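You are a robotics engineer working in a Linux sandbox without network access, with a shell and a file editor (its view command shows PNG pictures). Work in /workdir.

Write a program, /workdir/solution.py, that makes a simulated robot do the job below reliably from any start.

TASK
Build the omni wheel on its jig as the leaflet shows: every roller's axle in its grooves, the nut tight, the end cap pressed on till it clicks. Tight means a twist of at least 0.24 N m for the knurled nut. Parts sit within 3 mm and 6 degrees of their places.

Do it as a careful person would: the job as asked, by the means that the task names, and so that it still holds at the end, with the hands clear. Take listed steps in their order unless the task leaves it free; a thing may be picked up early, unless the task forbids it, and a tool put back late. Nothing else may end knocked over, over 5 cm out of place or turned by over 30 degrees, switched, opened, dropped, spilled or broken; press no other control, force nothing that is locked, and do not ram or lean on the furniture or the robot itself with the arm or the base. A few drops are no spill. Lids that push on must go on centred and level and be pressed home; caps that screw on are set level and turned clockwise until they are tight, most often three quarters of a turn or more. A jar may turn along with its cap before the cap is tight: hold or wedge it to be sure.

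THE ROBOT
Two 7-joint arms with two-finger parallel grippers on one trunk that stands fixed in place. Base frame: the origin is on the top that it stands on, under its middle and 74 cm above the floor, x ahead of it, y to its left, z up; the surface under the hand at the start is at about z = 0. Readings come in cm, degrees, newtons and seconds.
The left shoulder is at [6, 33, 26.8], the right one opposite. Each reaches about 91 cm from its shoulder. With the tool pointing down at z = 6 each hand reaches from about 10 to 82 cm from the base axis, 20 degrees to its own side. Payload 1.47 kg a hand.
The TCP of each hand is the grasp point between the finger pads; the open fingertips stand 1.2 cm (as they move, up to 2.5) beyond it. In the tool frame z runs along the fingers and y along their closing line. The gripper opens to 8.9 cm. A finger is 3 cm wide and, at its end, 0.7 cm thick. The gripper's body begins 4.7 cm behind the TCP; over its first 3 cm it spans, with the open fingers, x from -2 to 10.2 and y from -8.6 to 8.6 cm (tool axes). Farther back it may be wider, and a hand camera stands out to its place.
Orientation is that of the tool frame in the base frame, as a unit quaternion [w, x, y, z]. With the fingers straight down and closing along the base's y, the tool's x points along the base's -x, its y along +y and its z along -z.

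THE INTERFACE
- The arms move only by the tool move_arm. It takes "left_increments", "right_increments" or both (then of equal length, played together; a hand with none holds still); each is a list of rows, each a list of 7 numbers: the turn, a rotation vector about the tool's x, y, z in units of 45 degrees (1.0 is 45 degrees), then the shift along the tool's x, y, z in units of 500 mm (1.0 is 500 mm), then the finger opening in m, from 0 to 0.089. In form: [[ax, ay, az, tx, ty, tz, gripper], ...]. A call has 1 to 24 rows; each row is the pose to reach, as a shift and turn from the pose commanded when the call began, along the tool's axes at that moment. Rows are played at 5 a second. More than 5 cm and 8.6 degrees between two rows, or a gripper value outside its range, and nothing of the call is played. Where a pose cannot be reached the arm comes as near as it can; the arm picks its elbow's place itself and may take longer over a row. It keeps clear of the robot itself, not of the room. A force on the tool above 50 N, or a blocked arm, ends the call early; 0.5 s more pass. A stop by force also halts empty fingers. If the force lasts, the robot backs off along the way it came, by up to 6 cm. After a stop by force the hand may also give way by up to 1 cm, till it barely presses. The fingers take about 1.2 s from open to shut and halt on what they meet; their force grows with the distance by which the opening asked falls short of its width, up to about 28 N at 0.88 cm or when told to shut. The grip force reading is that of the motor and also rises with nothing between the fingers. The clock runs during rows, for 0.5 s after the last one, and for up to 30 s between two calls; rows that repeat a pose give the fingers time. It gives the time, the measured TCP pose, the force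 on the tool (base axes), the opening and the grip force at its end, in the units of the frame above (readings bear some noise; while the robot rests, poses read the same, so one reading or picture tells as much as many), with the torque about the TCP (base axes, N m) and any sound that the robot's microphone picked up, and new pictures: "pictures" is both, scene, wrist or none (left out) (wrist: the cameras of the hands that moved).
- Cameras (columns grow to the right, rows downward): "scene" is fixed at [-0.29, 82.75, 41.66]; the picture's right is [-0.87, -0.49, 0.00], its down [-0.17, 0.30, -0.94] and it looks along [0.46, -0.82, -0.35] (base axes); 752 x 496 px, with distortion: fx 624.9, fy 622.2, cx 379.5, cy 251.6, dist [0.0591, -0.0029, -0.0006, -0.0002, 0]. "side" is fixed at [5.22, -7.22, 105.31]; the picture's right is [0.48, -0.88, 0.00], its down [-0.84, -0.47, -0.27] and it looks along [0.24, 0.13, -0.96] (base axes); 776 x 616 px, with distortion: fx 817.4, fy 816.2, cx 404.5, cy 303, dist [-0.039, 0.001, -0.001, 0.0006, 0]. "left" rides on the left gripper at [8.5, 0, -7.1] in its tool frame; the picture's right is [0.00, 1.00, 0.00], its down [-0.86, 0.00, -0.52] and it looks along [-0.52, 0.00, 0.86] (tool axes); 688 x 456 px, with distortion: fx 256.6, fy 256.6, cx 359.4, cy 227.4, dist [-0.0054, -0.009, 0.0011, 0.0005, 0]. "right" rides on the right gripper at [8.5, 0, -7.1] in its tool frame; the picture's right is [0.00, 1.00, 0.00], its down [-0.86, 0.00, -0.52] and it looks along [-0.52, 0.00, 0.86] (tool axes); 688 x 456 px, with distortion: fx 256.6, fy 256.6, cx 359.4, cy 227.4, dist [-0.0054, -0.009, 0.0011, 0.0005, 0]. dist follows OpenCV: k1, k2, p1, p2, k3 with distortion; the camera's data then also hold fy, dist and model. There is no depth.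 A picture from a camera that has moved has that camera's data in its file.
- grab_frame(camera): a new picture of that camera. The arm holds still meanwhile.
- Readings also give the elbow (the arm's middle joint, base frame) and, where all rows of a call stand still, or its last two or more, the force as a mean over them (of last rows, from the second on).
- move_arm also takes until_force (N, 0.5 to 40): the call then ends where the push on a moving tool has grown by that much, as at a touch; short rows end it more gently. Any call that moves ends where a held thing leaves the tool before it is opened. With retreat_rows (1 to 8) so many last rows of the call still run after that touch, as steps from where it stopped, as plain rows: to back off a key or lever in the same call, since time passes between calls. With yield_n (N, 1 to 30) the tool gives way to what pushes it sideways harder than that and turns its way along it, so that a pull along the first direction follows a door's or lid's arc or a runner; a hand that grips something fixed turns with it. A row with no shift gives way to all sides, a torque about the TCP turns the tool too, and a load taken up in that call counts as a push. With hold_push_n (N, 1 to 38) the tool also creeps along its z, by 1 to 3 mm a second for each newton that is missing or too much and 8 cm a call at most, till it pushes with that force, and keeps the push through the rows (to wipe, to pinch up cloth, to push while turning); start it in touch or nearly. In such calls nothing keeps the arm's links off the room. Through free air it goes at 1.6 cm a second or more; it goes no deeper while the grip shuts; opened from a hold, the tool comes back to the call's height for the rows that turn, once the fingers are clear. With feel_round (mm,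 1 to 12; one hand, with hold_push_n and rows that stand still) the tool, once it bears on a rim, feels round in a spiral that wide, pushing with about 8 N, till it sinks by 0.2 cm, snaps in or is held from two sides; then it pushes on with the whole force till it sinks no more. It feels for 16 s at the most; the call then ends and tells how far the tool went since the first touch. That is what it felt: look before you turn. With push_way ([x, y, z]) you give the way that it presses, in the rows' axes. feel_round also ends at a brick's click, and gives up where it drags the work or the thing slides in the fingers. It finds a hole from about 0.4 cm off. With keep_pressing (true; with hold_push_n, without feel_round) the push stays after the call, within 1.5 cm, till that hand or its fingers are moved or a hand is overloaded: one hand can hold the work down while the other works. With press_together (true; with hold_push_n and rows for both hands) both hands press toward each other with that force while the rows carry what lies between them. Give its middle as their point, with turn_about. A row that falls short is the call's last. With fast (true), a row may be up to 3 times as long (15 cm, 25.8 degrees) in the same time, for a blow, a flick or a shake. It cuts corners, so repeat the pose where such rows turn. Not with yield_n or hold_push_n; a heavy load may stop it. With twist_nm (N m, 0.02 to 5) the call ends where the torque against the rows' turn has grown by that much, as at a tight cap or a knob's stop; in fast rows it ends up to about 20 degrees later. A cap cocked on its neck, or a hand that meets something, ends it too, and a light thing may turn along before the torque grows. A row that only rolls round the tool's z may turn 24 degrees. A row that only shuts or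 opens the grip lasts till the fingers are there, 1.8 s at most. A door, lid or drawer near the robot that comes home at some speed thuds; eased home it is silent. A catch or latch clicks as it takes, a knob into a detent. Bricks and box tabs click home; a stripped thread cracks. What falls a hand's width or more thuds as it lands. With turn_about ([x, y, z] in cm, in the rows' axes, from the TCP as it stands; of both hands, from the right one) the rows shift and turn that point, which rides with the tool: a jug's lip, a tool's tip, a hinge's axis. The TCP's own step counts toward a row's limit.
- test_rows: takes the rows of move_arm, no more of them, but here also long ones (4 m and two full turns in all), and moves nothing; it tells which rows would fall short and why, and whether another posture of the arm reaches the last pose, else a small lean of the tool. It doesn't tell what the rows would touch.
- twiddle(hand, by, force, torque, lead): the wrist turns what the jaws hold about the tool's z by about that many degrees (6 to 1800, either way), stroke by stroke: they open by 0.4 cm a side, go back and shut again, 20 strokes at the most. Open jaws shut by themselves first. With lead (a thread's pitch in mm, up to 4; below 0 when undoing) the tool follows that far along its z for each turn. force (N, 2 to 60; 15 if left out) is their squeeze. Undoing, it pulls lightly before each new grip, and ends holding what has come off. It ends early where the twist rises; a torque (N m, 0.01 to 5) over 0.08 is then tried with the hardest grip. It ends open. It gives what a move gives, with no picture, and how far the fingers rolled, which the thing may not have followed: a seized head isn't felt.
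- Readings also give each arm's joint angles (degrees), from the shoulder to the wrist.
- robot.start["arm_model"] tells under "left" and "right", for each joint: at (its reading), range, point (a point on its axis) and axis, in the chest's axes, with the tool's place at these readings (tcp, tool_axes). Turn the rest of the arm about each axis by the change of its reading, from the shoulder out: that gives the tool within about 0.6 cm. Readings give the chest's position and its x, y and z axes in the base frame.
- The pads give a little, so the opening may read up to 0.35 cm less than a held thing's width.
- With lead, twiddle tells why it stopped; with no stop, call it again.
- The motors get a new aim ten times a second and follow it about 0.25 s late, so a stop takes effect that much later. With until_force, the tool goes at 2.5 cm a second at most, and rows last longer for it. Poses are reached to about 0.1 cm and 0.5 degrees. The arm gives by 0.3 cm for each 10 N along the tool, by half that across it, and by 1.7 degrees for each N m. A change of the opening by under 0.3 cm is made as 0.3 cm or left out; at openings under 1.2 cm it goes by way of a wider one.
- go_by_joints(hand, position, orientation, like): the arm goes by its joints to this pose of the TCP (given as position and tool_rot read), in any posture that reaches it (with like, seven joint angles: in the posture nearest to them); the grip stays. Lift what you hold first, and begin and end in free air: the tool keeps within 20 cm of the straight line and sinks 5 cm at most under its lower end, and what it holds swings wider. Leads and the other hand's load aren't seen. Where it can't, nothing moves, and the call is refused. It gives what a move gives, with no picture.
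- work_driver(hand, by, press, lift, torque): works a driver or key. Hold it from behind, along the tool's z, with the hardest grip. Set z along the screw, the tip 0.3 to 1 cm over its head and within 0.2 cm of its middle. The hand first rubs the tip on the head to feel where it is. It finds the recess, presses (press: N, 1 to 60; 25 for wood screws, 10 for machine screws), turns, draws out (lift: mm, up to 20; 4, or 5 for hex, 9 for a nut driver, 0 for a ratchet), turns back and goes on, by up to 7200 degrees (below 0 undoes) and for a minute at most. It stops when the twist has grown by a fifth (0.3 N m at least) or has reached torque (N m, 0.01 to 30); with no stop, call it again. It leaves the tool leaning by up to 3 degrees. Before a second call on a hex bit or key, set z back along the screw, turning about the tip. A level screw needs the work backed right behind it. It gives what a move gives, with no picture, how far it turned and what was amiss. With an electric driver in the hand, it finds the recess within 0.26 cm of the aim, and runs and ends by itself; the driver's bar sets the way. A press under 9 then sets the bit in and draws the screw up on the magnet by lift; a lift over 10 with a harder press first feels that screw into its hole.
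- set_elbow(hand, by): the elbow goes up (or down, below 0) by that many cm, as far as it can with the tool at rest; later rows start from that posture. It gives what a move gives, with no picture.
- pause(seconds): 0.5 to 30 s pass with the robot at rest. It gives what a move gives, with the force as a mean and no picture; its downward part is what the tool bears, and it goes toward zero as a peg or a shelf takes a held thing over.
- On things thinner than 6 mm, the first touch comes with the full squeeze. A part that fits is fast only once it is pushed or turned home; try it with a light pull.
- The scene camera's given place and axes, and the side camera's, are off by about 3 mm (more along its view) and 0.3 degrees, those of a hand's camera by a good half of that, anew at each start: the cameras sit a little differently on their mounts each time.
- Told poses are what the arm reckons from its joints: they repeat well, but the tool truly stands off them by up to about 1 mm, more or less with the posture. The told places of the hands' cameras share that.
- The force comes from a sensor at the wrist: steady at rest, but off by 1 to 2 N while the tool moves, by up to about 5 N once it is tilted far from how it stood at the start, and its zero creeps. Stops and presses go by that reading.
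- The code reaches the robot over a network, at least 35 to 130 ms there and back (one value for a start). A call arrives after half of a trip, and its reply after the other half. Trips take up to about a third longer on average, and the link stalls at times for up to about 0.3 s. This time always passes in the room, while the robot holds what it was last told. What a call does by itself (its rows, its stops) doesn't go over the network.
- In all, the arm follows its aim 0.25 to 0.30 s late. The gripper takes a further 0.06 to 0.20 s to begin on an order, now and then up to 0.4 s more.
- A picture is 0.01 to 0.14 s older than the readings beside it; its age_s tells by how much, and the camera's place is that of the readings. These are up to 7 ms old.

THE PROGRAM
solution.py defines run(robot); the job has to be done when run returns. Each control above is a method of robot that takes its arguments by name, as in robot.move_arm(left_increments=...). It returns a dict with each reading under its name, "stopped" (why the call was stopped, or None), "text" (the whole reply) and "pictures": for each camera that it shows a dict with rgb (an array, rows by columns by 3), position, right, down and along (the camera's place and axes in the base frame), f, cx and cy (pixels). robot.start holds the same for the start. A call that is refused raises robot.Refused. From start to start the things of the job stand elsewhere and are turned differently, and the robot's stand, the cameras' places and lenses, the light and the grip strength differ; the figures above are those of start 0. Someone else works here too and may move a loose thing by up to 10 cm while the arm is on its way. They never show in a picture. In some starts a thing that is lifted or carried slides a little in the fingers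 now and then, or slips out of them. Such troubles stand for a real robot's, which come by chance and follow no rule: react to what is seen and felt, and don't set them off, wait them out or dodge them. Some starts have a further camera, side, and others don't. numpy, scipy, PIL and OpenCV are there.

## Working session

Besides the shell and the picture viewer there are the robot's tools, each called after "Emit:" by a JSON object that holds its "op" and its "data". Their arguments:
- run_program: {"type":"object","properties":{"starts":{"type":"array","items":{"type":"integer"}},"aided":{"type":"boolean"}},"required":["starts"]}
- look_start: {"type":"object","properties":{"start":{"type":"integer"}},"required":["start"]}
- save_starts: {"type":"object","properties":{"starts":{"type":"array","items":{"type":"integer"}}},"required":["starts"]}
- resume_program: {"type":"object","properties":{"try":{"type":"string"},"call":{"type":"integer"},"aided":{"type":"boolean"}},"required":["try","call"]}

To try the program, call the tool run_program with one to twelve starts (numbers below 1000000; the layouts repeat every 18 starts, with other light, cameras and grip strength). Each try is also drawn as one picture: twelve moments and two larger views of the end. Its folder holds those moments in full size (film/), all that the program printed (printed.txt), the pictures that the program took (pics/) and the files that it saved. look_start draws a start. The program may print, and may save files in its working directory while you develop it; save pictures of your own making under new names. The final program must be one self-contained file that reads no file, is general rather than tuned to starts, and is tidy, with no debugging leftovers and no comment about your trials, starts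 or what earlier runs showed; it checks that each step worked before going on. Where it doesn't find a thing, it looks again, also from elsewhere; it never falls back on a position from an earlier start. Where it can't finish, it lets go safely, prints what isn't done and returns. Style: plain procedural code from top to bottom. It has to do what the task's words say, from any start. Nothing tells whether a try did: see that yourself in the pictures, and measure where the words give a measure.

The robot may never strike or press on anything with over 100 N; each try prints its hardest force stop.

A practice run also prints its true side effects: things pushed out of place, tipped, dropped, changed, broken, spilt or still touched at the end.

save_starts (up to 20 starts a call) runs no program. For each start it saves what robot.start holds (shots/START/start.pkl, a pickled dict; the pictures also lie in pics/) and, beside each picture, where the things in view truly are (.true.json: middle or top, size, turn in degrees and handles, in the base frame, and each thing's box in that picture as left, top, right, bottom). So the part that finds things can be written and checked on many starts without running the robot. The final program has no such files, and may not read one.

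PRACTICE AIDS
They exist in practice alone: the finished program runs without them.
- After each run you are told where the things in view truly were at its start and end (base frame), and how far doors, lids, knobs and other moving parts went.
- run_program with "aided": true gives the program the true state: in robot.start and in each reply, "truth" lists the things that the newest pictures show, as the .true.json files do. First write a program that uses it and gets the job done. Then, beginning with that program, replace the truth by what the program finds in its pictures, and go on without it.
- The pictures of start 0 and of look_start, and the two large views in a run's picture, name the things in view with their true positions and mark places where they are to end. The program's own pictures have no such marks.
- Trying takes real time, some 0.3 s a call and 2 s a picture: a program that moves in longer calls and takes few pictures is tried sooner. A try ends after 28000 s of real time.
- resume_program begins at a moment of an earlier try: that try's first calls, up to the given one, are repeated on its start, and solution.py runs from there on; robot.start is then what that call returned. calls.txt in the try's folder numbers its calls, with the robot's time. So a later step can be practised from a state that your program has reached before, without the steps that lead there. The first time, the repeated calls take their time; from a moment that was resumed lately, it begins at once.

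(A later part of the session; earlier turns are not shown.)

```bash
cd /workdir && cat src/d_camera.py src/e_fit.py src/f_survey.py
```

```text
# ---------------------------------------------------------------- pictures

def told_camera(picture):
    T = pose(picture["position"])
    T[:3, :3] = Rotation.from_matrix(np.array([picture["right"], picture["down"], picture["along"]]).T).as_matrix()
    return T


def load_cameras(start):
    for hand in HANDS:
        MOUNT[hand] = inv(tool(hand)) @ told_camera(start["pictures"][hand])
        NOW[hand]["told mount"] = MOUNT[hand]


def gradients(image):
    return [cv2.Sobel(image, -1, dx, 1 - dx, ksize=3, scale=1 / 8) for dx in (1, 0)]


def edge_field(image, floor):
    """Direction of the edges as a vector at twice their angle: of length 1 at clear edges, 0 on even ground."""
    gx, gy = gradients(image)
    xx, yy, xy = [(a * b).sum(2) for a, b in ((gx, gx), (gy, gy), (gx, gy))]
    return np.dstack([xx - yy, 2 * xy]) / (xx + yy + (floor * (image.mean(2) + 0.15)) ** 2)[..., None]


def between(values, low, high, soft):
    return np.clip(np.minimum(values - low, high - values) / soft + 0.5, 0, 1)


def colour_maps(hand, image):
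    """How well each pixel fits each colour, judged against the table as this hand's camera first saw it."""
    level = np.log(image + 0.03)
    red, blue, light = level[..., 0] - level[..., 1], level[..., 2] - level[..., 1], level.mean(2)
    if "table" not in NOW[hand]:
        counts, bins = np.histogram(red[:len(red) // 2], 100, (-0.5, 0.5))
        table = abs(red - bins[counts.argmax()] - 0.005) < 0.03
        NOW[hand]["table"] = [np.median(channel[table]) for channel in (red, blue, light)]
    red, blue = red - NOW[hand]["table"][0], blue - NOW[hand]["table"][1]
    table = between(red, -0.1, 0.065, 0.04) * between(blue, -0.12, 0.12, 0.05)
    light = light - (np.median(light[table > 0.9]) if table.mean() > 0.05 else NOW[hand]["table"][2])
    neutral = between(red, 0.065, 0.24, 0.04) * between(blue, -0.06, 0.3, 0.05)
    return {"table": table, "grey": neutral * between(light, -0.55, 9, 0.2), "dark": neutral * between(light, -9, -0.42, 0.2),
            "steel": neutral * between(light, -0.95, 9, 0.2),
            "wood": between(red, 0.21, 0.5, 0.05) * between(blue, -0.5, -0.04, 0.05), "blue": between(blue, 0.38, 9, 0.2),
            "orange": between(red, 0.48, 1.1, 0.1) * between(blue, -9, -0.22, 0.1),
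            "red": between(red, 0.55, 9, 0.2) * between(blue, -0.22, 0.3, 0.1)}


def make_view(hand, picture):
    T = tool(hand)
    T[:3, :3] = told_camera(picture)[:3, :3] @ NOW[hand]["told mount"][:3, :3].T
    image = cv2.GaussianBlur(picture["rgb"].astype(np.float32) / 255, (0, 0), 0.7)
    return {"hand": hand, "tool": T, "opening": width(hand), "lens": picture, "image": image,
            "gradients": gradients(image), "colours": colour_maps(hand, image)}


def look(hand):
    return make_view(hand, NOW["robot"].grab_frame(camera=hand)["pictures"][hand])


def camera(view):
    return view["tool"] @ MOUNT[view["hand"]]


def project(view, points):
    lens = view["lens"]
    x, y, z = np.moveaxis(put(inv(camera(view)), points), -1, 0)
    x, y = [np.clip(c / np.maximum(z, 1e-3), -1.7, 1.7) for c in (x, y)]
    k1, k2, p1, p2, k3 = lens["dist"]
    r2 = np.minimum(x * x + y * y, 3.2)
    scale = 1 + r2 * (k1 + r2 * (k2 + r2 * k3))
    return np.stack([lens["f"] * (x * scale + 2 * p1 * x * y + p2 * (r2 + 2 * x * x)) + lens["cx"],
                     lens["fy"] * (y * scale + 2 * p2 * x * y + p1 * (r2 + 2 * y * y)) + lens["cy"]], -1)


def sample(image, pixels):
    pixels = pixels.astype(np.float32)
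    return cv2.remap(image, pixels if pixels.ndim == 3 else pixels[None], None, cv2.INTER_LINEAR).reshape(
        *pixels.shape[:-1], *image.shape[2:])


def in_sight(view, points):
    """Whether points lie in the picture and not behind the gripper."""
    pixels = project(view, points)
    seen = np.all((pixels > 4) & (pixels < np.array(view["image"].shape[1::-1]) - 5), -1)
    low, high = gripper_boxes(view["opening"])
    enter, leave = crossing(put(inv(view["tool"]), points[seen])[:, None], MOUNT[view["hand"]][:3, 3],
                            low[:-3] - [0.1, 0, 0], high[:-3] + [0.1, 0, 0.1])
    seen[seen] = ~(leave > enter).any(1)
    return seen


# ---------------------------------------------------------------- fitting shapes to pictures

COLOUR = {"jig": "grey", "hub": "steel", "inner spider": "blue", "middle spider": "grey", "outer spider": "orange",
          "roller": "dark", "washer": "steel", "nut": "dark", "cap": "red", "tray": "wood", "rest": "wood"}


def visible(thing, view, points, others):
    eye, seen = camera(view)[:3, 3], in_sight(view, points)
    for blocker in {id(t): t for t in [thing, *others]}.values():
        if rod_distance(blocker["pose"][:3, 3], thing["pose"][:3, 3], eye) < 14:
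            seen[seen] = ~hides(blocker["kind"], blocker["pose"], points[seen], eye)
    return seen


def visible_edges(thing, view, others):
    """Pairs of close points along the edges that the view shows of a thing, in the thing's own frame."""
    points, along = outline(thing["kind"], thing["pose"], camera(view)[:3, 3])
    seen = visible(thing, view, points, others)
    return put(inv(thing["pose"]), np.stack([points, points + 0.2 * along])[:, seen])


def edges_in_picture(view, T, pairs):
    """Pixels, normals and weights of edge points."""
    pixels, ahead = project(view, put(T, pairs))
    length = norm(ahead - pixels, axis=1) + 1e-6
    return pixels, (ahead - pixels)[:, ::-1] * [-1, 1] / length[:, None], np.minimum(length / 3, 1)


def nearest_edges(view, colour, pixels, normals, span):
    """How far along its normal each pixel is from a like edge of the picture, and whether there is one."""
    offsets = np.linspace(-span, span, int(5 * span) + 3)
    spots = pixels[:, None] + offsets[:, None] * normals[:, None]
    gx, gy = [sample(g, spots) for g in view["gradients"]]
    nx, ny = normals.T[:, :, None, None]
    across, along = norm(gx * nx + gy * ny, axis=2), norm(gy * nx - gx * ny, axis=2)
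    contrast = across / (sample(view["image"], spots).mean(2) + 0.15)
    side = np.maximum(*[sample(view["colours"][colour], spots + s * normals[:, None]) for s in (-2, 2)])
    merit = np.sqrt(contrast) * (side + 0.3) * np.exp(-offsets ** 2 / (0.7 * span ** 2))
    merit *= (contrast > 0.025) & (along < 0.5 * across)
    merit = merit[:, 1:-1] * (across[:, 1:-1] > across[:, :-2]) * (across[:, 1:-1] >= across[:, 2:])
    rows, k = np.arange(len(pixels)), merit.argmax(1) + 1
    wide = max(1, round(0.8 / (offsets[1] - offsets[0])))
    a, b, c = [across[rows, np.clip(k + d, 0, len(offsets) - 1)] for d in (-wide, 0, wide)]
    shift = np.clip(0.5 * (a - c) / np.minimum(a - 2 * b + c, -1e-9), -0.6, 0.6)
    return offsets[k] + shift * wide * (offsets[1] - offsets[0]), merit.max(1) > 0


def pixel_rates(view, points, centre, axes):
    """How the pixels of points move for each of the six steps of nudged() about a centre."""
    rate = np.stack([project(view, points + d) - project(view, points - d) for d in 0.01 * np.eye(3)], -1) / 0.02
    return np.concatenate([rate @ axes, np.radians(np.cross((points - centre)[:, None], rate)) @ axes], -1)


def fit(groups, views, slack, others=(), axes=np.eye(3), error=0.3, calibrate=False):
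    """Fits groups of things, each moving as one, to the views. slack: how far they may be off in the six steps
    of nudged(); error: how far their edges may be off. With calibrate, the camera's mount is fitted as well."""
    hand, starts = views[0]["hand"], [group[0]["pose"] for group in groups]
    members = [(i, thing, inv(starts[i]) @ thing["pose"]) for i, group in enumerate(groups) for thing in group]
    mount, others = NOW[hand]["told mount"] if calibrate else MOUNT[hand], [*others, *itertools.chain(*groups)]
    slack = np.r_[np.tile(slack, len(groups)), np.array([0.3, 0.3, 0.3, 0.4, 0.4, 0.4]) * calibrate] + 1e-5
    steps = np.array([np.zeros(6)] * len(groups) + [step_between(mount, MOUNT[hand], mount[:3, :3])])
    for stage, share in enumerate([2.3, 2.3, 1.6, 1.1, 0.8, 0.5, 0.3, 0.2, 0, 0]):
        if stage in (0, 5):
            sights = [(i, thing, view, visible_edges(thing, view, others)) for i, thing, _ in members for view in views]
        H, g = np.diag(slack ** -2), -steps.ravel() / slack ** 2
        for i, thing, view, pairs in sights:
            if pairs.shape[1] < 8:
                continue
            eye, T, points = camera(view), thing["pose"], put(thing["pose"], pairs[0])
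            span = max(1.6, share * error * view["lens"]["f"] / norm(T[:3, 3] - eye[:3, 3]))
            pixels, normals, weight = edges_in_picture(view, T, pairs)
            miss, found = nearest_edges(view, COLOUR[thing["kind"]], pixels, normals, span)
            J = np.zeros((len(miss), *steps.shape))
            J[:, i] = np.einsum("nk,nkj->nj", normals, pixel_rates(view, points, groups[i][0]["pose"][:3, 3], axes))
            if calibrate:
                J[:, -1] = -np.einsum("nk,nkj->nj", normals, pixel_rates(view, points, eye[:3, 3], eye[:3, :3]))
            J = J.reshape(len(miss), -1)
            weight = weight * found / (1 + (miss / (span / 3)) ** 2) / math.sqrt(1 + weight.sum() / 10) / 0.35 ** 2
            H, g = H + J.T @ (J * weight[:, None]), g + J.T @ (miss * weight)
        steps += np.linalg.solve(H, g).reshape(-1, 6)
        for i, thing, relative in members:
            thing["pose"] = nudged(starts[i], steps[i], axes) @ relative
        MOUNT[hand] = nudged(mount, steps[-1], mount[:3, :3])


def agreement(thing, views, others=()):
    """From 0 to 1: how far the views show the thing's edges and its colour where its pose puts them."""
    colour, sums = COLOUR[thing["kind"]], np.zeros(4)
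    for view in views:
        pairs, points = visible_edges(thing, view, others), skin(thing)[:500]
        ray = camera(view)[:3, 3] - points
        points = points[visible(thing, view, points + 0.3 * ray / norm(ray, axis=1)[:, None], others)]
        if pairs.shape[1] and len(points):
            pixels, normals, weight = edges_in_picture(view, thing["pose"], pairs)
            miss, found = nearest_edges(view, colour, pixels, normals, 2)
            tint = sample(view["colours"][colour], project(view, points)).mean()
            sums += [weight @ (found * between(miss, -1.1, 1.1, 0.6)), weight.sum(), tint * weight.sum(), 1]
    return sums[0] / (sums[1] + 3) * min(1, sums[2] / (sums[1] + 1e-6) / 0.5)


# ---------------------------------------------------------------- finding things on the table

PIXEL = 0.2
BARREL = np.array([(s * z, s * barrel(z)) for s in (1, -1) for z in np.linspace(-2.33, 2.33, 9)])
# Faces seen from above (height, outlines), the turn after which they repeat, and the height of the thing's origin.
FACES = {
    "jig": ([(0.81, [oblong(5.37, 5.37)])], 90, 0),
    "hub": ([(0.58, [circle(2.3)]), (5.89, [circle(1.2)]), (9.06, [circle(0.5)])], 5, 0),
    "inner spider": ([(1.65, [star(0), oblong(1.14, 1.14)])], 90, 0),
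    "middle spider": ([(2.92, [star(45), oblong(1.14, 1.14)])], 90, 0),
    "outer spider": ([(0.9, [star(45), oblong(1.14, 1.14)])], 90, 0),
    "roller": ([(1.7, [BARREL])], 180, 1.7),
    "washer": ([(0.4, [circle(1.9), circle(0.6)])], 5, 0),
    "nut": ([(1.1, [circle(1.72)])], 5, 0),
    "cap": ([(0.9, [circle(1.1)])], 5, 0),
    "tray": ([(1.5, [oblong(9.2, 3.2)])], 180, 0),
}


def plan_view(views, colour, height, low, high):
    """The views laid onto a level plane: a map of one colour, and the edge field."""
    xs, ys = [np.arange(a, b, PIXEL) for a, b in zip(low, high)]
    grid = np.dstack([*np.meshgrid(xs, ys), np.full((len(ys), len(xs)), height)])
    maps, total = np.zeros(grid.shape, np.float32), 1e-3
    for view in views:
        coarse, eye = cv2.resize(grid, None, fx=0.25, fy=0.25), camera(view)[:3, 3]
        weight = cv2.erode(in_sight(view, coarse).astype(np.float32), np.ones((3, 3)))
        weight *= (20 * (eye[2] - height)) ** 2 / norm(coarse - eye, axis=2) ** 4
        weight, pixels = cv2.resize(weight, grid.shape[1::-1])[..., None], project(view, grid)
        maps += weight * np.dstack([sample(view["colours"][colour], pixels), edge_field(sample(view["image"], pixels), 0.06)])
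        total = total + weight
    return maps / total


def template(loops, yaw):
    """Weights that score a plan view for a face: its colour inside and not around it, and its edges."""
    half = int(max(norm(loop, axis=1).max() for loop in loops) / PIXEL) + 5
    loops = [np.round((loop @ pose(yaw=yaw)[:2, :2].T / PIXEL + half + 0.375) * 4).astype(np.int32) for loop in loops]
    mask = cv2.resize(cv2.fillPoly(np.zeros((8 * half + 4,) * 2, np.float32), loops, 1), (2 * half + 1,) * 2,
                      interpolation=cv2.INTER_AREA)
    ring = cv2.dilate(mask, np.ones((7, 7))) - mask
    field = edge_field(np.dstack([cv2.GaussianBlur(mask, (0, 0), 0.8) / 10] * 3), 0.1)
    return np.dstack([mask / mask.sum() - 0.5 * ring / ring.sum(), field / norm(field, axis=2).sum()])


def candidates(kind, views, low, high, count, level=0):
    """The likeliest poses of a kind of thing within a rectangle of the table."""
    faces, period, origin = FACES[kind]
    low, high, yaws = np.subtract(low, 9), np.add(high, 9), np.arange(0, period, 10 if kind == "roller" else 5)
    scores = []
    for height, loops in faces:
        maps = plan_view(views, COLOUR[kind], height + level, low, high)
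        scores.append([sum(cv2.filter2D(maps[..., c], -1, weights[..., c]) for c in range(3))
                       for weights in [template(loops, yaw) for yaw in yaws]])
    scores = (np.mean(scores, 0) + np.min(scores, 0))[:, 45:-45, 45:-45] / 2
    best, found = scores.max(0), []
    while len(found) < count and best.max() > 0.25:
        row, column = np.unravel_index(best.argmax(), best.shape)
        place = [*(low + 9 + PIXEL * np.array([column, row])), origin + level]
        found.append({"kind": kind, "pose": pose(place, yaws[scores[:, row, column].argmax()]), "score": best.max()})
        cv2.circle(best, (int(column), int(row)), int((5 if kind == "tray" else 2) / PIXEL), 0, -1)
    return found


def refine(thing, views):
    """Fits a thing that lies loose and tells how well the views agree with it."""
    others = [t for t in THINGS if t is not thing]
    views = sorted(views, key=lambda view: norm((camera(view) - thing["pose"])[:3, 3])
                   + 99 * (not in_sight(view, thing["pose"][None, :3, 3])[0]))[:3]
    if thing["kind"] == "roller":
        fit([[thing]], views, [0.5, 0.5, 0.5, 0, 12, 10], others, pose(yaw=yaw_of(thing["pose"]))[:3, :3])
        return agreement(thing, views, others)

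    def trial(T, slack, doubt):
        copy = {**thing, "pose": T}
        fit([[copy]], views, slack, others)
        return agreement(copy, views, others) - doubt, copy["pose"]

    turns = {"hub": range(-45, 45, 15), "nut": (0, 15)}.get(thing["kind"], [0])
    best = max([trial(thing["pose"] @ pose(yaw=turn), [0.5, 0.5, 0, 0, 0, 8], 0) for turn in turns], key=lambda t: t[0])
    if len(views) > 1 and thing["kind"] in GRIPS and (best[0] < 0.6 or best[1][2, 3] > 1.2):  # it may lie on something
        best = max(best, trial(best[1], [0.5, 0.5, 0.6, 7, 7, 8], 0.15 * (best[1][2, 3] < 1.2)), key=lambda t: t[0])
    thing["pose"] = best[1]
    return best[0]


# ---------------------------------------------------------------- survey

WANTED = {"jig": 1, "tray": 2, "inner spider": 1, "middle spider": 1, "outer spider": 1, "roller": 8,
          "washer": 1, "nut": 1, "cap": 1, "hub": 1}
TABLE = (-3, -58), (56, 52)
SURE = 0.38  # agreement from which a thing counts as seen


def known(kind):
    return [thing for thing in THINGS if thing["kind"] == kind]


def built(kind=None):
    return [thing for thing in THINGS if thing.get("built") and kind in (None, thing["kind"])]


def loose(kind=None):
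    return [thing for thing in THINGS if not thing.get("built") and thing["kind"] in ([kind] if kind else GRIPS)]


def apart(a, b):
    return norm(a["pose"][:2, 3] - b["pose"][:2, 3])


def survey_views(x, yaw, near=None):
    """Looks down on the table from a row of places: all six, or the three nearest to a given y."""
    stations = list(zip(["left"] * 3 + ["right"] * 3, (5, 21, 37, -5, -20, -35)))
    if near is not None:
        stations = [s for s in stations if s in sorted(stations, key=lambda s: abs(s[1] - near))[:3]]
    return [look(hand) for hand, y in stations if travel(hand, pose([x, y, 29], yaw, 26) @ DOWN)]


def measure_room(views):
    """Finds where the table ends at the wall on the right and at the leaflet's foot."""
    table = plan_view(views, "table", 0, (15, -85), (70, 45))[..., 0]
    rows = np.flatnonzero(table[:, :int(25 / PIXEL)].mean(1) > 0.5)
    strip = cv2.blur(table, (1, int(42 / PIXEL)), borderType=cv2.BORDER_REPLICATE)[int(65 / PIXEL):int(105 / PIXEL)]
    column = np.argmax(strip.min(0) < 0.1)
    row = strip[:, min(column + 3, strip.shape[1] - 1)].argmin()
    ROOM.update(wall=-85 + PIXEL * rows[0], leaflet=pose([15 + PIXEL * column - 0.4, -20 + PIXEL * row, 0]))


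def is_new(thing):
    """Whether a thing can be where it seems to be, and isn't one that is known already."""
    points = skin(thing)[:500]
    inside = sum(solid_at(shape(t["kind"]), put(inv(t["pose"] @ shape(t["kind"])["frame"]), points)).mean() for t in built())
    return (inside < 0.25 and room_distance(thing["pose"][:3, 3]) > 0
            and all(norm((thing["pose"] - t["pose"])[:3, 3]) > 1.6 for t in known(thing["kind"])))


def detect(kind, views, low, high, levels=None):
    """Adds the missing things of a kind that the views show in a rectangle, on the table or at the given levels."""
    before, levels = len(THINGS), levels or ([0, 1.0] if kind == "washer" else [0])
    found = [thing for level in levels for thing in candidates(kind, views, low, high, WANTED[kind] + 2, level)]
    for thing in sorted(found, key=lambda t: -t["score"])[:WANTED[kind] + 4]:
        if len(known(kind)) < WANTED[kind] and is_new(thing):
            merit = refine(thing, views)
            log("detect", kind, describe(thing), "score %.2f merit %.2f" % (thing["score"], merit))  # dbg
            if merit > SURE and is_new(thing):
                THINGS.append(thing)
    return len(THINGS) > before


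def add_rest(washer, views):
    """The wooden rest under the washer shows by its two ends."""
    yaws = range(0, 180, 5)
    ends = np.array([put(pose(washer["pose"][:3, 3], yaw), oblong(2.25, 0.55) @ np.eye(2, 3)) for yaw in yaws])
    wood = sum(sample(view["colours"]["wood"], project(view, ends)) * in_sight(view, ends) for view in views).sum(1)
    THINGS.append({"kind": "rest", "pose": pose(washer["pose"][:3, 3] * [1, 1, 0], yaws[wood.argmax()])})


def calibrate(hand, survey):
    """Finds the true mount of a hand's camera from looks at the jig from all round; gives the jig's pose by it."""
    jig, near = known("jig")[0], []
    for yaw in (0, -90, 180, 90) if hand == "left" else (0, 90, 180, -90):
        T = pose(jig["pose"][:3, 3], yaw) @ pose([3, 0, 14]) @ DOWN
        if travel(hand, T) and not move(hand, T):
            near.append(look(hand))
    views, marks = near + [view for view in survey if view["hand"] == hand], [dict(thing) for thing in THINGS]
    for error in (0.45, 0.25, 0.12):
        fit([[t] for t in marks], views, [0.4, 0.4, 0, 0, 0, 3], error=error, calibrate=True)
        marks[1:] = [t for t in marks[1:] if error > 0.4 or agreement(t, views) > 0.3]
    log("calibrate", hand, len(near), step_between(NOW[hand]["told mount"], MOUNT[hand], MOUNT[hand][:3, :3]).round(3),  # dbg
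        [(describe(t), round(agreement(t, near), 2)) for t in marks])  # dbg
    return marks[0]["pose"]


def survey():
    """Finds the room, the jig and the parts, and brings both hands and their cameras into one frame."""
    ROOM.update(wall=-53.0, leaflet=pose([43, 0, 0]))
    views = survey_views(31, 0)
    measure_room(views)
    for kind, count in WANTED.items():
        THINGS.extend(candidates(kind, views, *TABLE, count) if kind == "jig" or "spider" in kind else [])
    jigs = [calibrate(hand, views) for hand in HANDS]
    for hand, jig in zip(HANDS, jigs):
        NOW[hand]["offset"] = (np.mean(jigs, 0) - jig)[:3, 3]
        note_aim(hand, nudged(aimed(hand), NOW[hand]["offset"]))
    for view in views:
        view["tool"] = nudged(view["tool"], NOW[view["hand"]]["offset"])
    THINGS[:] = [{"kind": "jig", "pose": nudged(jigs[0], step_between(*jigs) / 2), "built": True}]
    for kind in list(WANTED)[1:]:
        detect(kind, views, *TABLE)
    for washer in known("washer"):
        add_rest(washer, views)


def search(kind, near=None):
    """Looks for the missing things of a kind: around a place, all over the table from several sides, on the wheel."""
    middle, top = built()[0]["pose"][:2, 3], max(skin(thing)[:, 2].max() for thing in built())
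    for x, yaw, place in [(31, 0, near)] * (near is not None) + [(31, 0, None), (22, 0, None), (20, 180, None)]:
        views = survey_views(x, yaw, None if place is None else place[1])
        draw("search", [], views)  # dbg
        area = TABLE if place is None else (place[:2] - 16, place[:2] + 16)
        if views and (detect(kind, views, *area) or detect(kind, views, middle - 8, middle + 8, [*np.arange(0.8, top, 0.9)])):
            return True
    return False
```

```bash
cd /workdir && cat src/g_pick.py
```

```text
# ---------------------------------------------------------------- picking up

# Width between the fingers, height of the grip on the part, how far the fingertips go beyond it, and turns.
GRIPS = {
    "hub": (2.17, 4.3, 1.5, range(0, 360, 90)),
    "inner spider": (4.84, 1.27, 0.75, range(0, 360, 90)),
    "middle spider": (4.84, 2.54, 1.0, range(45, 360, 90)),
    "outer spider": (4.84, 0.5, 0.3, range(45, 360, 90)),
    "roller": (2.75, 0, 0.65, (0, 180)),
    "washer": (3.8, 0.2, 0.5, range(0, 360, 15)),
    "nut": (3.46, 0.7, 0.45, range(15, 360, 30)),
    "cap": (2.2, 0.7, 0.35, range(0, 360, 15)),
}
AXLE = 6.0    # a roller that is hemmed in can be taken by the ends of its axle
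HOVER = 5.5
REGRIP = 40   # cost of having to put a part down and take it anew


def obstacles(place, things):
    """Points on the room and on things around a place, thinned out with their distance."""
    grid = place * [1, 1, 0] + np.mgrid[-15:15:0.6, -15:15:0.6, 0.3:20:0.6].reshape(3, -1).T
    points = np.vstack([grid[abs(room_distance(grid) + 0.1) < 0.4]] + [skin(thing) for thing in things])
    points = points[norm(points[:, :2] - place[:2], axis=1) < np.minimum(16, 6.5 + 1.6 * points[:, 2])]
    cell = np.where(norm(points - place, axis=1) < 5.5, 0.2, 0.5)[:, None]
    return points[np.unique((points // cell + 512) @ [1 << 20, 1 << 10, 1], return_index=True)[1]]


def gripper_gap(T, opening, points):
    """The least gap between the points and the gripper on its way along its own axis to T."""
    low, high = gripper_boxes(opening)
    x, y, z = put(inv(T), points).T.astype(np.float32)
    near = (x > -6) & (x < 11.5) & (abs(y) < 9.5) & (z < np.where((abs(x) < 3) & (abs(y) < opening / 2 + 3), 4, -1))
    x, y, z = x[near, None], y[near, None], z[near, None]
    outside = np.array([np.maximum(x - high[:, 0], low[:, 0] - x), np.maximum(y - high[:, 1], low[:, 1] - y), z - high[:, 2]])
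    return (norm(np.maximum(outside, 0), axis=0) + np.minimum(outside.max(0), 0)).min(initial=2)


def grip_choices(kind):
    """Grips on a kind of part, the plainest first: cost, width, turn, leans, and the place of the part on the pads."""
    closed, _, beyond, yaws = GRIPS[kind]
    leaning = [(pitch, shift) for pitch in (-15, 15, -30, 30, -45, 45) for shift in (0, math.copysign(0.9, pitch))]
    choices = [(closed, yaw, pitch, 0, shift, beyond) for yaw in yaws for pitch, shift in [(0, 0)] + leaning]
    if "spider" in kind:  # leaning fingers reach the floors of the notches with one corner
        choices = [(closed, yaw, 0, 0, 0, beyond) for yaw in yaws] + [
            (3.98, yaw, 28 * side, 0, 1.2 * side, 0.27) for yaw in yaws for side in (1, -1)]
    if kind == "roller":
        leaning += [(0, 0), (0, -0.8), (0, 0.8)]
        choices = [(closed, yaw, pitch, roll, shift, depth) for yaw in yaws for pitch, shift in leaning
                   for roll in (0, -12, 12, -24, 24, -36, 36) for depth in (beyond, 0.3)]
        choices += [(closed, yaw, pitch, roll, shift, depth) for yaw in yaws for pitch in (0, -15, 15)
                    for roll in (0, -12, 12) for shift in (0, -1.25, 1.25) for depth in (0.3, 0, -0.3)]
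        choices += [(AXLE, yaw, pitch, 0, shift, 0.6) for yaw in (90, -90) for pitch, shift in leaning]
    return sorted((REGRIP * (across != closed or pitch != 0 or abs(shift) > 1 or depth < 0.2) + 0.3 * abs(pitch) + 0.4 * abs(roll)
                   + 15 * abs(shift) + 60 * max(0, beyond - depth) * (kind == "roller"), across, yaw, pitch, roll, shift, depth)
                  for across, yaw, pitch, roll, shift, depth in set(choices))


def grasps(thing, things):
    """Ways to grip a thing clear of the others, the best first: cost, tool pose, width and opening on the way down."""
    kind, found = thing["kind"], []
    points = obstacles(thing["pose"][:3, 3], [t for t in things if t is not thing])
    for cost, closed, yaw, pitch, roll, shift, depth in grip_choices(kind):
        if len(found) > 11 and cost > sorted(way[0] for way in found)[11]:
            break
        T = thing["pose"] @ pose([0, 0, GRIPS[kind][1]], yaw, pitch, roll) @ DOWN @ pose([shift, 0, depth - fingertip(closed)])
        tips = put(T, np.c_[oblong(1.5, closed / 2 + 0.9), np.full(4, fingertip(closed))])
        short = max(0, 0.12 - tips[:, 2].min()) / -T[2, 2]
        if T[2, 2] > -0.65 or depth - short < {"washer": 0.05, "roller": min(0.25, depth)}.get(kind, 0.15):
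            continue
        T = backed(T, short)
        for play in (1.6, 0.8):
            gap = gripper_gap(T, closed + play, points)
            gap = min(gap, gripper_gap(T, closed, points) + 0.1) if gap > 0.03 else gap
            if gap > 0.03:
                found.append((cost + 60 * short + 6 * (play < 1) + 150 * max(0, 0.6 - gap) ** 2, T, closed, closed + play))
            if gap > 0.5 or gap < -0.45:
                break
    return sorted(found, key=lambda way: way[0])


def backed(T, distance):
    return T @ pose([0, 0, -distance])


def plan_grasp(thing, handicap):
    """The best way to a thing, given a further cost for each hand: cost, hand, tool pose, width and opening."""
    best = (1000, None, None, None, None)
    if thing["kind"] == "roller":
        thing["pose"] = pose(thing["pose"][:3, 3], yaw_of(thing["pose"]), -math.degrees(math.asin(thing["pose"][2, 0])))
    for cost, T, closed, opening in grasps(thing, THINGS)[:30]:
        for hand in HANDS:
            total = cost + handicap[hand] + norm(T[:2, 3] - ARM[hand]["point"][0, :2]) / 8
            total += 25 * sum(h == hand and norm(step_between(T, tried)) < 3 for h, tried in TRIED)
            if total < best[0]:
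                total += postures(hand, [above(backed(T, HOVER)), backed(T, HOVER), T])[1].min(initial=1000)
                best = min(best, (total, hand, T, closed, opening), key=lambda way: way[0])
    log("plan", thing["kind"], describe(thing), "cost %.0f" % best[0], best[1], best[1] and (step_between(thing["pose"], best[2] @ DOWN, thing["pose"][:3, :3])[:3].round(1), Rotation.from_matrix((inv(thing["pose"]) @ best[2] @ DOWN)[:3, :3]).as_euler("ZYX", degrees=True).round(), round(best[4], 2)))  # dbg
    return best


def clear_to_go(hand, T):
    """Whether the arm can go straight on to T with the gripper clear of everything."""
    q, ok = reach(hand, joints(hand)[None], T, 10)
    points = obstacles(T[:3, 3], THINGS)
    return ok[0] and posture_cost(hand, q)[0] < 100 and all(
        gripper_gap(nudged(T, share * step_between(T, tool(hand))), NOW[hand]["opening"], points) > 1 for share in (0, 0.3, 0.6))


def side_look(hand):
    """A second look from a little to one side."""
    for x, y in ((-5, 5), (-5, -5), (-7, 0), (0, 6), (0, -6)):
        aside = aimed(hand) @ pose([x, y, -1.5])
        if clear_to_go(hand, aside) and not move(hand, aside):
            return [look(hand)]
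    return []


def forget(thing):
    THINGS[:] = [t for t in THINGS if t is not thing]


def find_again(thing):
    log("LOST", thing["kind"], describe(thing))  # dbg
    forget(thing)
    return search(thing["kind"], thing["pose"][:3, 3])


def holds(hand):
    return bool(NOW[hand]["thing"]) and abs(width(hand) - NOW[hand]["closed"] + 0.1) < 0.4


def let_go(hand):
    """Opens the fingers a little and draws the hand back."""
    grip(hand, min(8.9, max(width(hand), NOW[hand]["closed"]) + 0.6))
    NOW[hand]["thing"] = None
    move(hand, backed(aimed(hand), 2), step=0.5)
    move(hand, raised(aimed(hand), 4))


def check_load(hand):
    """Whether the hand still has its part; if not, looks for the part, first below the hand."""
    thing = NOW[hand]["thing"]
    if holds(hand):
        return True
    thing["pose"], NOW[hand]["thing"] = tool(hand), None
    find_again(thing)
    return False


def pick(thing, plan):
    """Looks at a thing closely, grips it and lifts it. Tells whether the hand has it."""
    _, hand, T, closed, opening = plan
    before, grasp = thing["pose"], inv(thing["pose"]) @ T
    if not travel(hand, backed(T, HOVER), T) or move(hand, backed(T, HOVER), opening):
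        TRIED.append((hand, T))
        return False
    views = side_look(hand) if thing["kind"] in ("roller", "hub") else []
    if views:
        move(hand, backed(T, HOVER))
    views.append(look(hand))
    was = describe(thing)  # dbg
    merit = refine(thing, views)
    log("pick", was, "->", describe(thing), "merit %.2f" % merit, versus(thing))  # dbg
    draw("pick", [thing], views)  # dbg
    if merit < SURE:
        find_again(thing)
        return False
    change = step_between(before, thing["pose"])
    if norm(change[:3]) > 0.6 or abs(change[5]) > 16:
        return False
    T = thing["pose"] @ grasp
    move(hand, backed(T, 2.5))
    if not move(hand, T, step=0.3, until_force=5) or norm(step_between(tool(hand), T)[:3]) < 0.3:
        grip(hand, max(1.25, closed - 1.1))
    log("gripped", forces(hand), NOW["reply"][hand + "_gripper_force"], step_between(T, tool(hand)))  # dbg
    reached = nudged(T, step_between(T, tool(hand), T[:3, :3]) * [1, 0, 1, 0, 1, 0], T[:3, :3])
    NOW[hand].update(thing=thing, held=inv(reached) @ thing["pose"], closed=closed, origin=thing["pose"])
    TRIED.append((hand, T))
    if not holds(hand):
        let_go(hand)
        return False
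    move(hand, backed(aimed(hand), 3), step=1)
    if room_distance(skin(thing) * [1, 1, 0] + [0, 0, 9.7]).min() < 1 and thing["pose"][0, 3] < 20:
        move(hand, nudged(aimed(hand), [4, 0, 1]), step=1)  # out from under the plate on the mast
    lift(hand)
    return check_load(hand)


def check_grip(hand, view):
    """Measures how the part sits in the fingers, where it may have slid, and tells how well the view agrees."""
    thing, axes = NOW[hand]["thing"], view["tool"][:3, :3]
    turns = [0.5, 0.7 if thing["kind"] == "roller" else 2, 1.5]
    sinks = np.arange(0.3, 3.3 if thing["kind"] == "hub" else 1.3, 0.4)
    guesses = [([0, 0, 0], [0.07, 0.05, 0.03, *turns], 0)] + [([0, 0, z], [0.04, 0.05, 0.3, *turns], 0.05) for z in sinks]
    guesses += [([x, 0, z, 0, pitch, 0], [0.2, 0.05, 0.2, 0.5, 6, 1.5], 0.09)
                for pitch in (0, -10, 10, -22, 22) for x in (0, -0.6, 0.6) for z in [-0.4, 0, *sinks[1:]]]
    best = {"merit": -1}
    for count, (start, slack, doubt) in enumerate(guesses):
        if count > len(sinks) and best["merit"] > 0.5:
            break
        trial = {**thing, "pose": nudged(view["tool"] @ NOW[hand]["held"], start, axes)}
        fit([[trial]], [view], slack, built(), axes, 0.15)
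        trial["merit"] = agreement(trial, [view], built()) - doubt
        trial["count"] = count  # dbg
        best = max(best, trial, key=lambda t: t["merit"])
    thing["pose"], held = best["pose"], inv(view["tool"]) @ best["pose"]
    log("  grip", step_between(NOW[hand]["held"], held), "merit %.2f" % best["merit"], best["count"], versus(thing))  # dbg
    if best["merit"] > SURE:
        NOW[hand]["held"] = held
    return best["merit"]


def best_turn(hand, thing, held, target, leans, height):
    """Of a held part's poses that look alike at the target, the one that suits the arm and leaves the gripper
    most room when the part is a given height above it: cost, room and turn."""
    if thing["kind"] == "roller":
        roll = math.degrees(math.atan2(-held[2, 1], -held[2, 2]))
        turns = [(abs(lean - leans[0]) / 2, pose(roll=lean) @ pose(yaw=flip) @ pose(roll=roll))
                 for lean in leans for flip in (0, 180)]
    else:
        turns = [(0, pose(yaw=yaw)) for yaw in range(0, 360, 45 if thing["kind"] in ("washer", "nut", "cap") else 90)]
    options, points = [], obstacles(target[:3, 3], [t for t in THINGS if t is not thing])
    across = AXLE if thing["kind"] == "roller" and abs(held[1, 0]) > 0.7 else GRIPS[thing["kind"]][0]
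    for cost, turn in turns:
        T = target @ turn @ inv(held)
        gap = gripper_gap(raised(T, height), across + 0.6, points)
        costs = postures(hand, [above(T), raised(T, 6), T])[1]
        options.append((cost + costs.min(initial=1000) + 100 * max(0, 0.5 - gap) ** 2, gap, turn))
    return min(options, key=lambda option: option[0])


def finished_wheel():
    return {"kind": "wheel", "pose": known("jig")[0]["pose"]}


def free_spots(hand):
    """Places on the table with room all round for the held part, best in reach of both hands."""
    thing = NOW[hand]["thing"]
    spots = np.mgrid[14:54:1.0, -44:44:1.0, 8:9].reshape(3, -1).T
    points = np.vstack([skin(t)[::7, :2] for t in [*THINGS, finished_wheel()] if t is not thing])
    room = np.minimum(cKDTree(points).query(spots[:, :2])[0], room_distance(spots) - 4) - (6.2 if "spider" in thing["kind"] else 3.2)
    cost = 15 * np.maximum(0, 2 - room) ** 2 + 1000 * (room < 0.3) + norm(spots[:, :2] - [30, 0], axis=1) / 4
    cost += 3 * np.maximum(0, 14.5 - norm(spots[:, :2] - finished_wheel()["pose"][:2, 3], axis=1)) ** 2
    for side in HANDS:
        far = norm(spots[:, :2] - ARM[side]["point"][0, :2], axis=1)
        cost += ((far < 28) | (far > 62)) * (1000 if side == hand else REGRIP)
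    found = []
    for spot in spots[np.argsort(cost)[:(cost < 1000).sum()]] * [1, 1, 0]:
        if len(found) < 5 and all(norm(spot - earlier) > 4 for earlier in found):
            found.append(spot)
    return [spot + [0, 0, 1.39 * (thing["kind"] == "roller")] for spot in found]


def set_down(hand):
    """Puts the held part down on a free spot of the table, or else back where it came from."""
    thing, state = NOW[hand]["thing"], NOW[hand]
    for place in [pose(spot, yaw) for spot in free_spots(hand) for yaw in (0, 90)] + [None]:
        cost, _, turn = (0, 0, None) if place is None else best_turn(hand, thing, state["held"], place, [0], 0)
        target = state["origin"] if place is None else place @ turn
        log("  spot", target[:3, 3], "cost %.0f" % cost)  # dbg
        if cost < 60 and travel(hand, target @ inv(state["held"])):
            break
    else:
        target = pose(tool(hand)[:3, 3] * [1, 1, 0]) @ pose([0, 0, state["origin"][2, 3]])
    move(hand, raised(target @ inv(state["held"]), 4.5), until_force=8)
    if not check_load(hand):
        return
    view = look(hand)
    check_grip(hand, view)
    draw("aside", [thing], [view])  # dbg
    if not move(hand, raised(target @ inv(state["held"]), 0.7), step=0.4, until_force=5):
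        move(hand, raised(target @ inv(state["held"]), -0.5), step=0.08, until_force=3)
    log("  set down", step_between(target, tool(hand) @ state["held"]), forces(hand))  # dbg
    thing.update(pose=target, tries=0, hard=False)
    let_go(hand)
```

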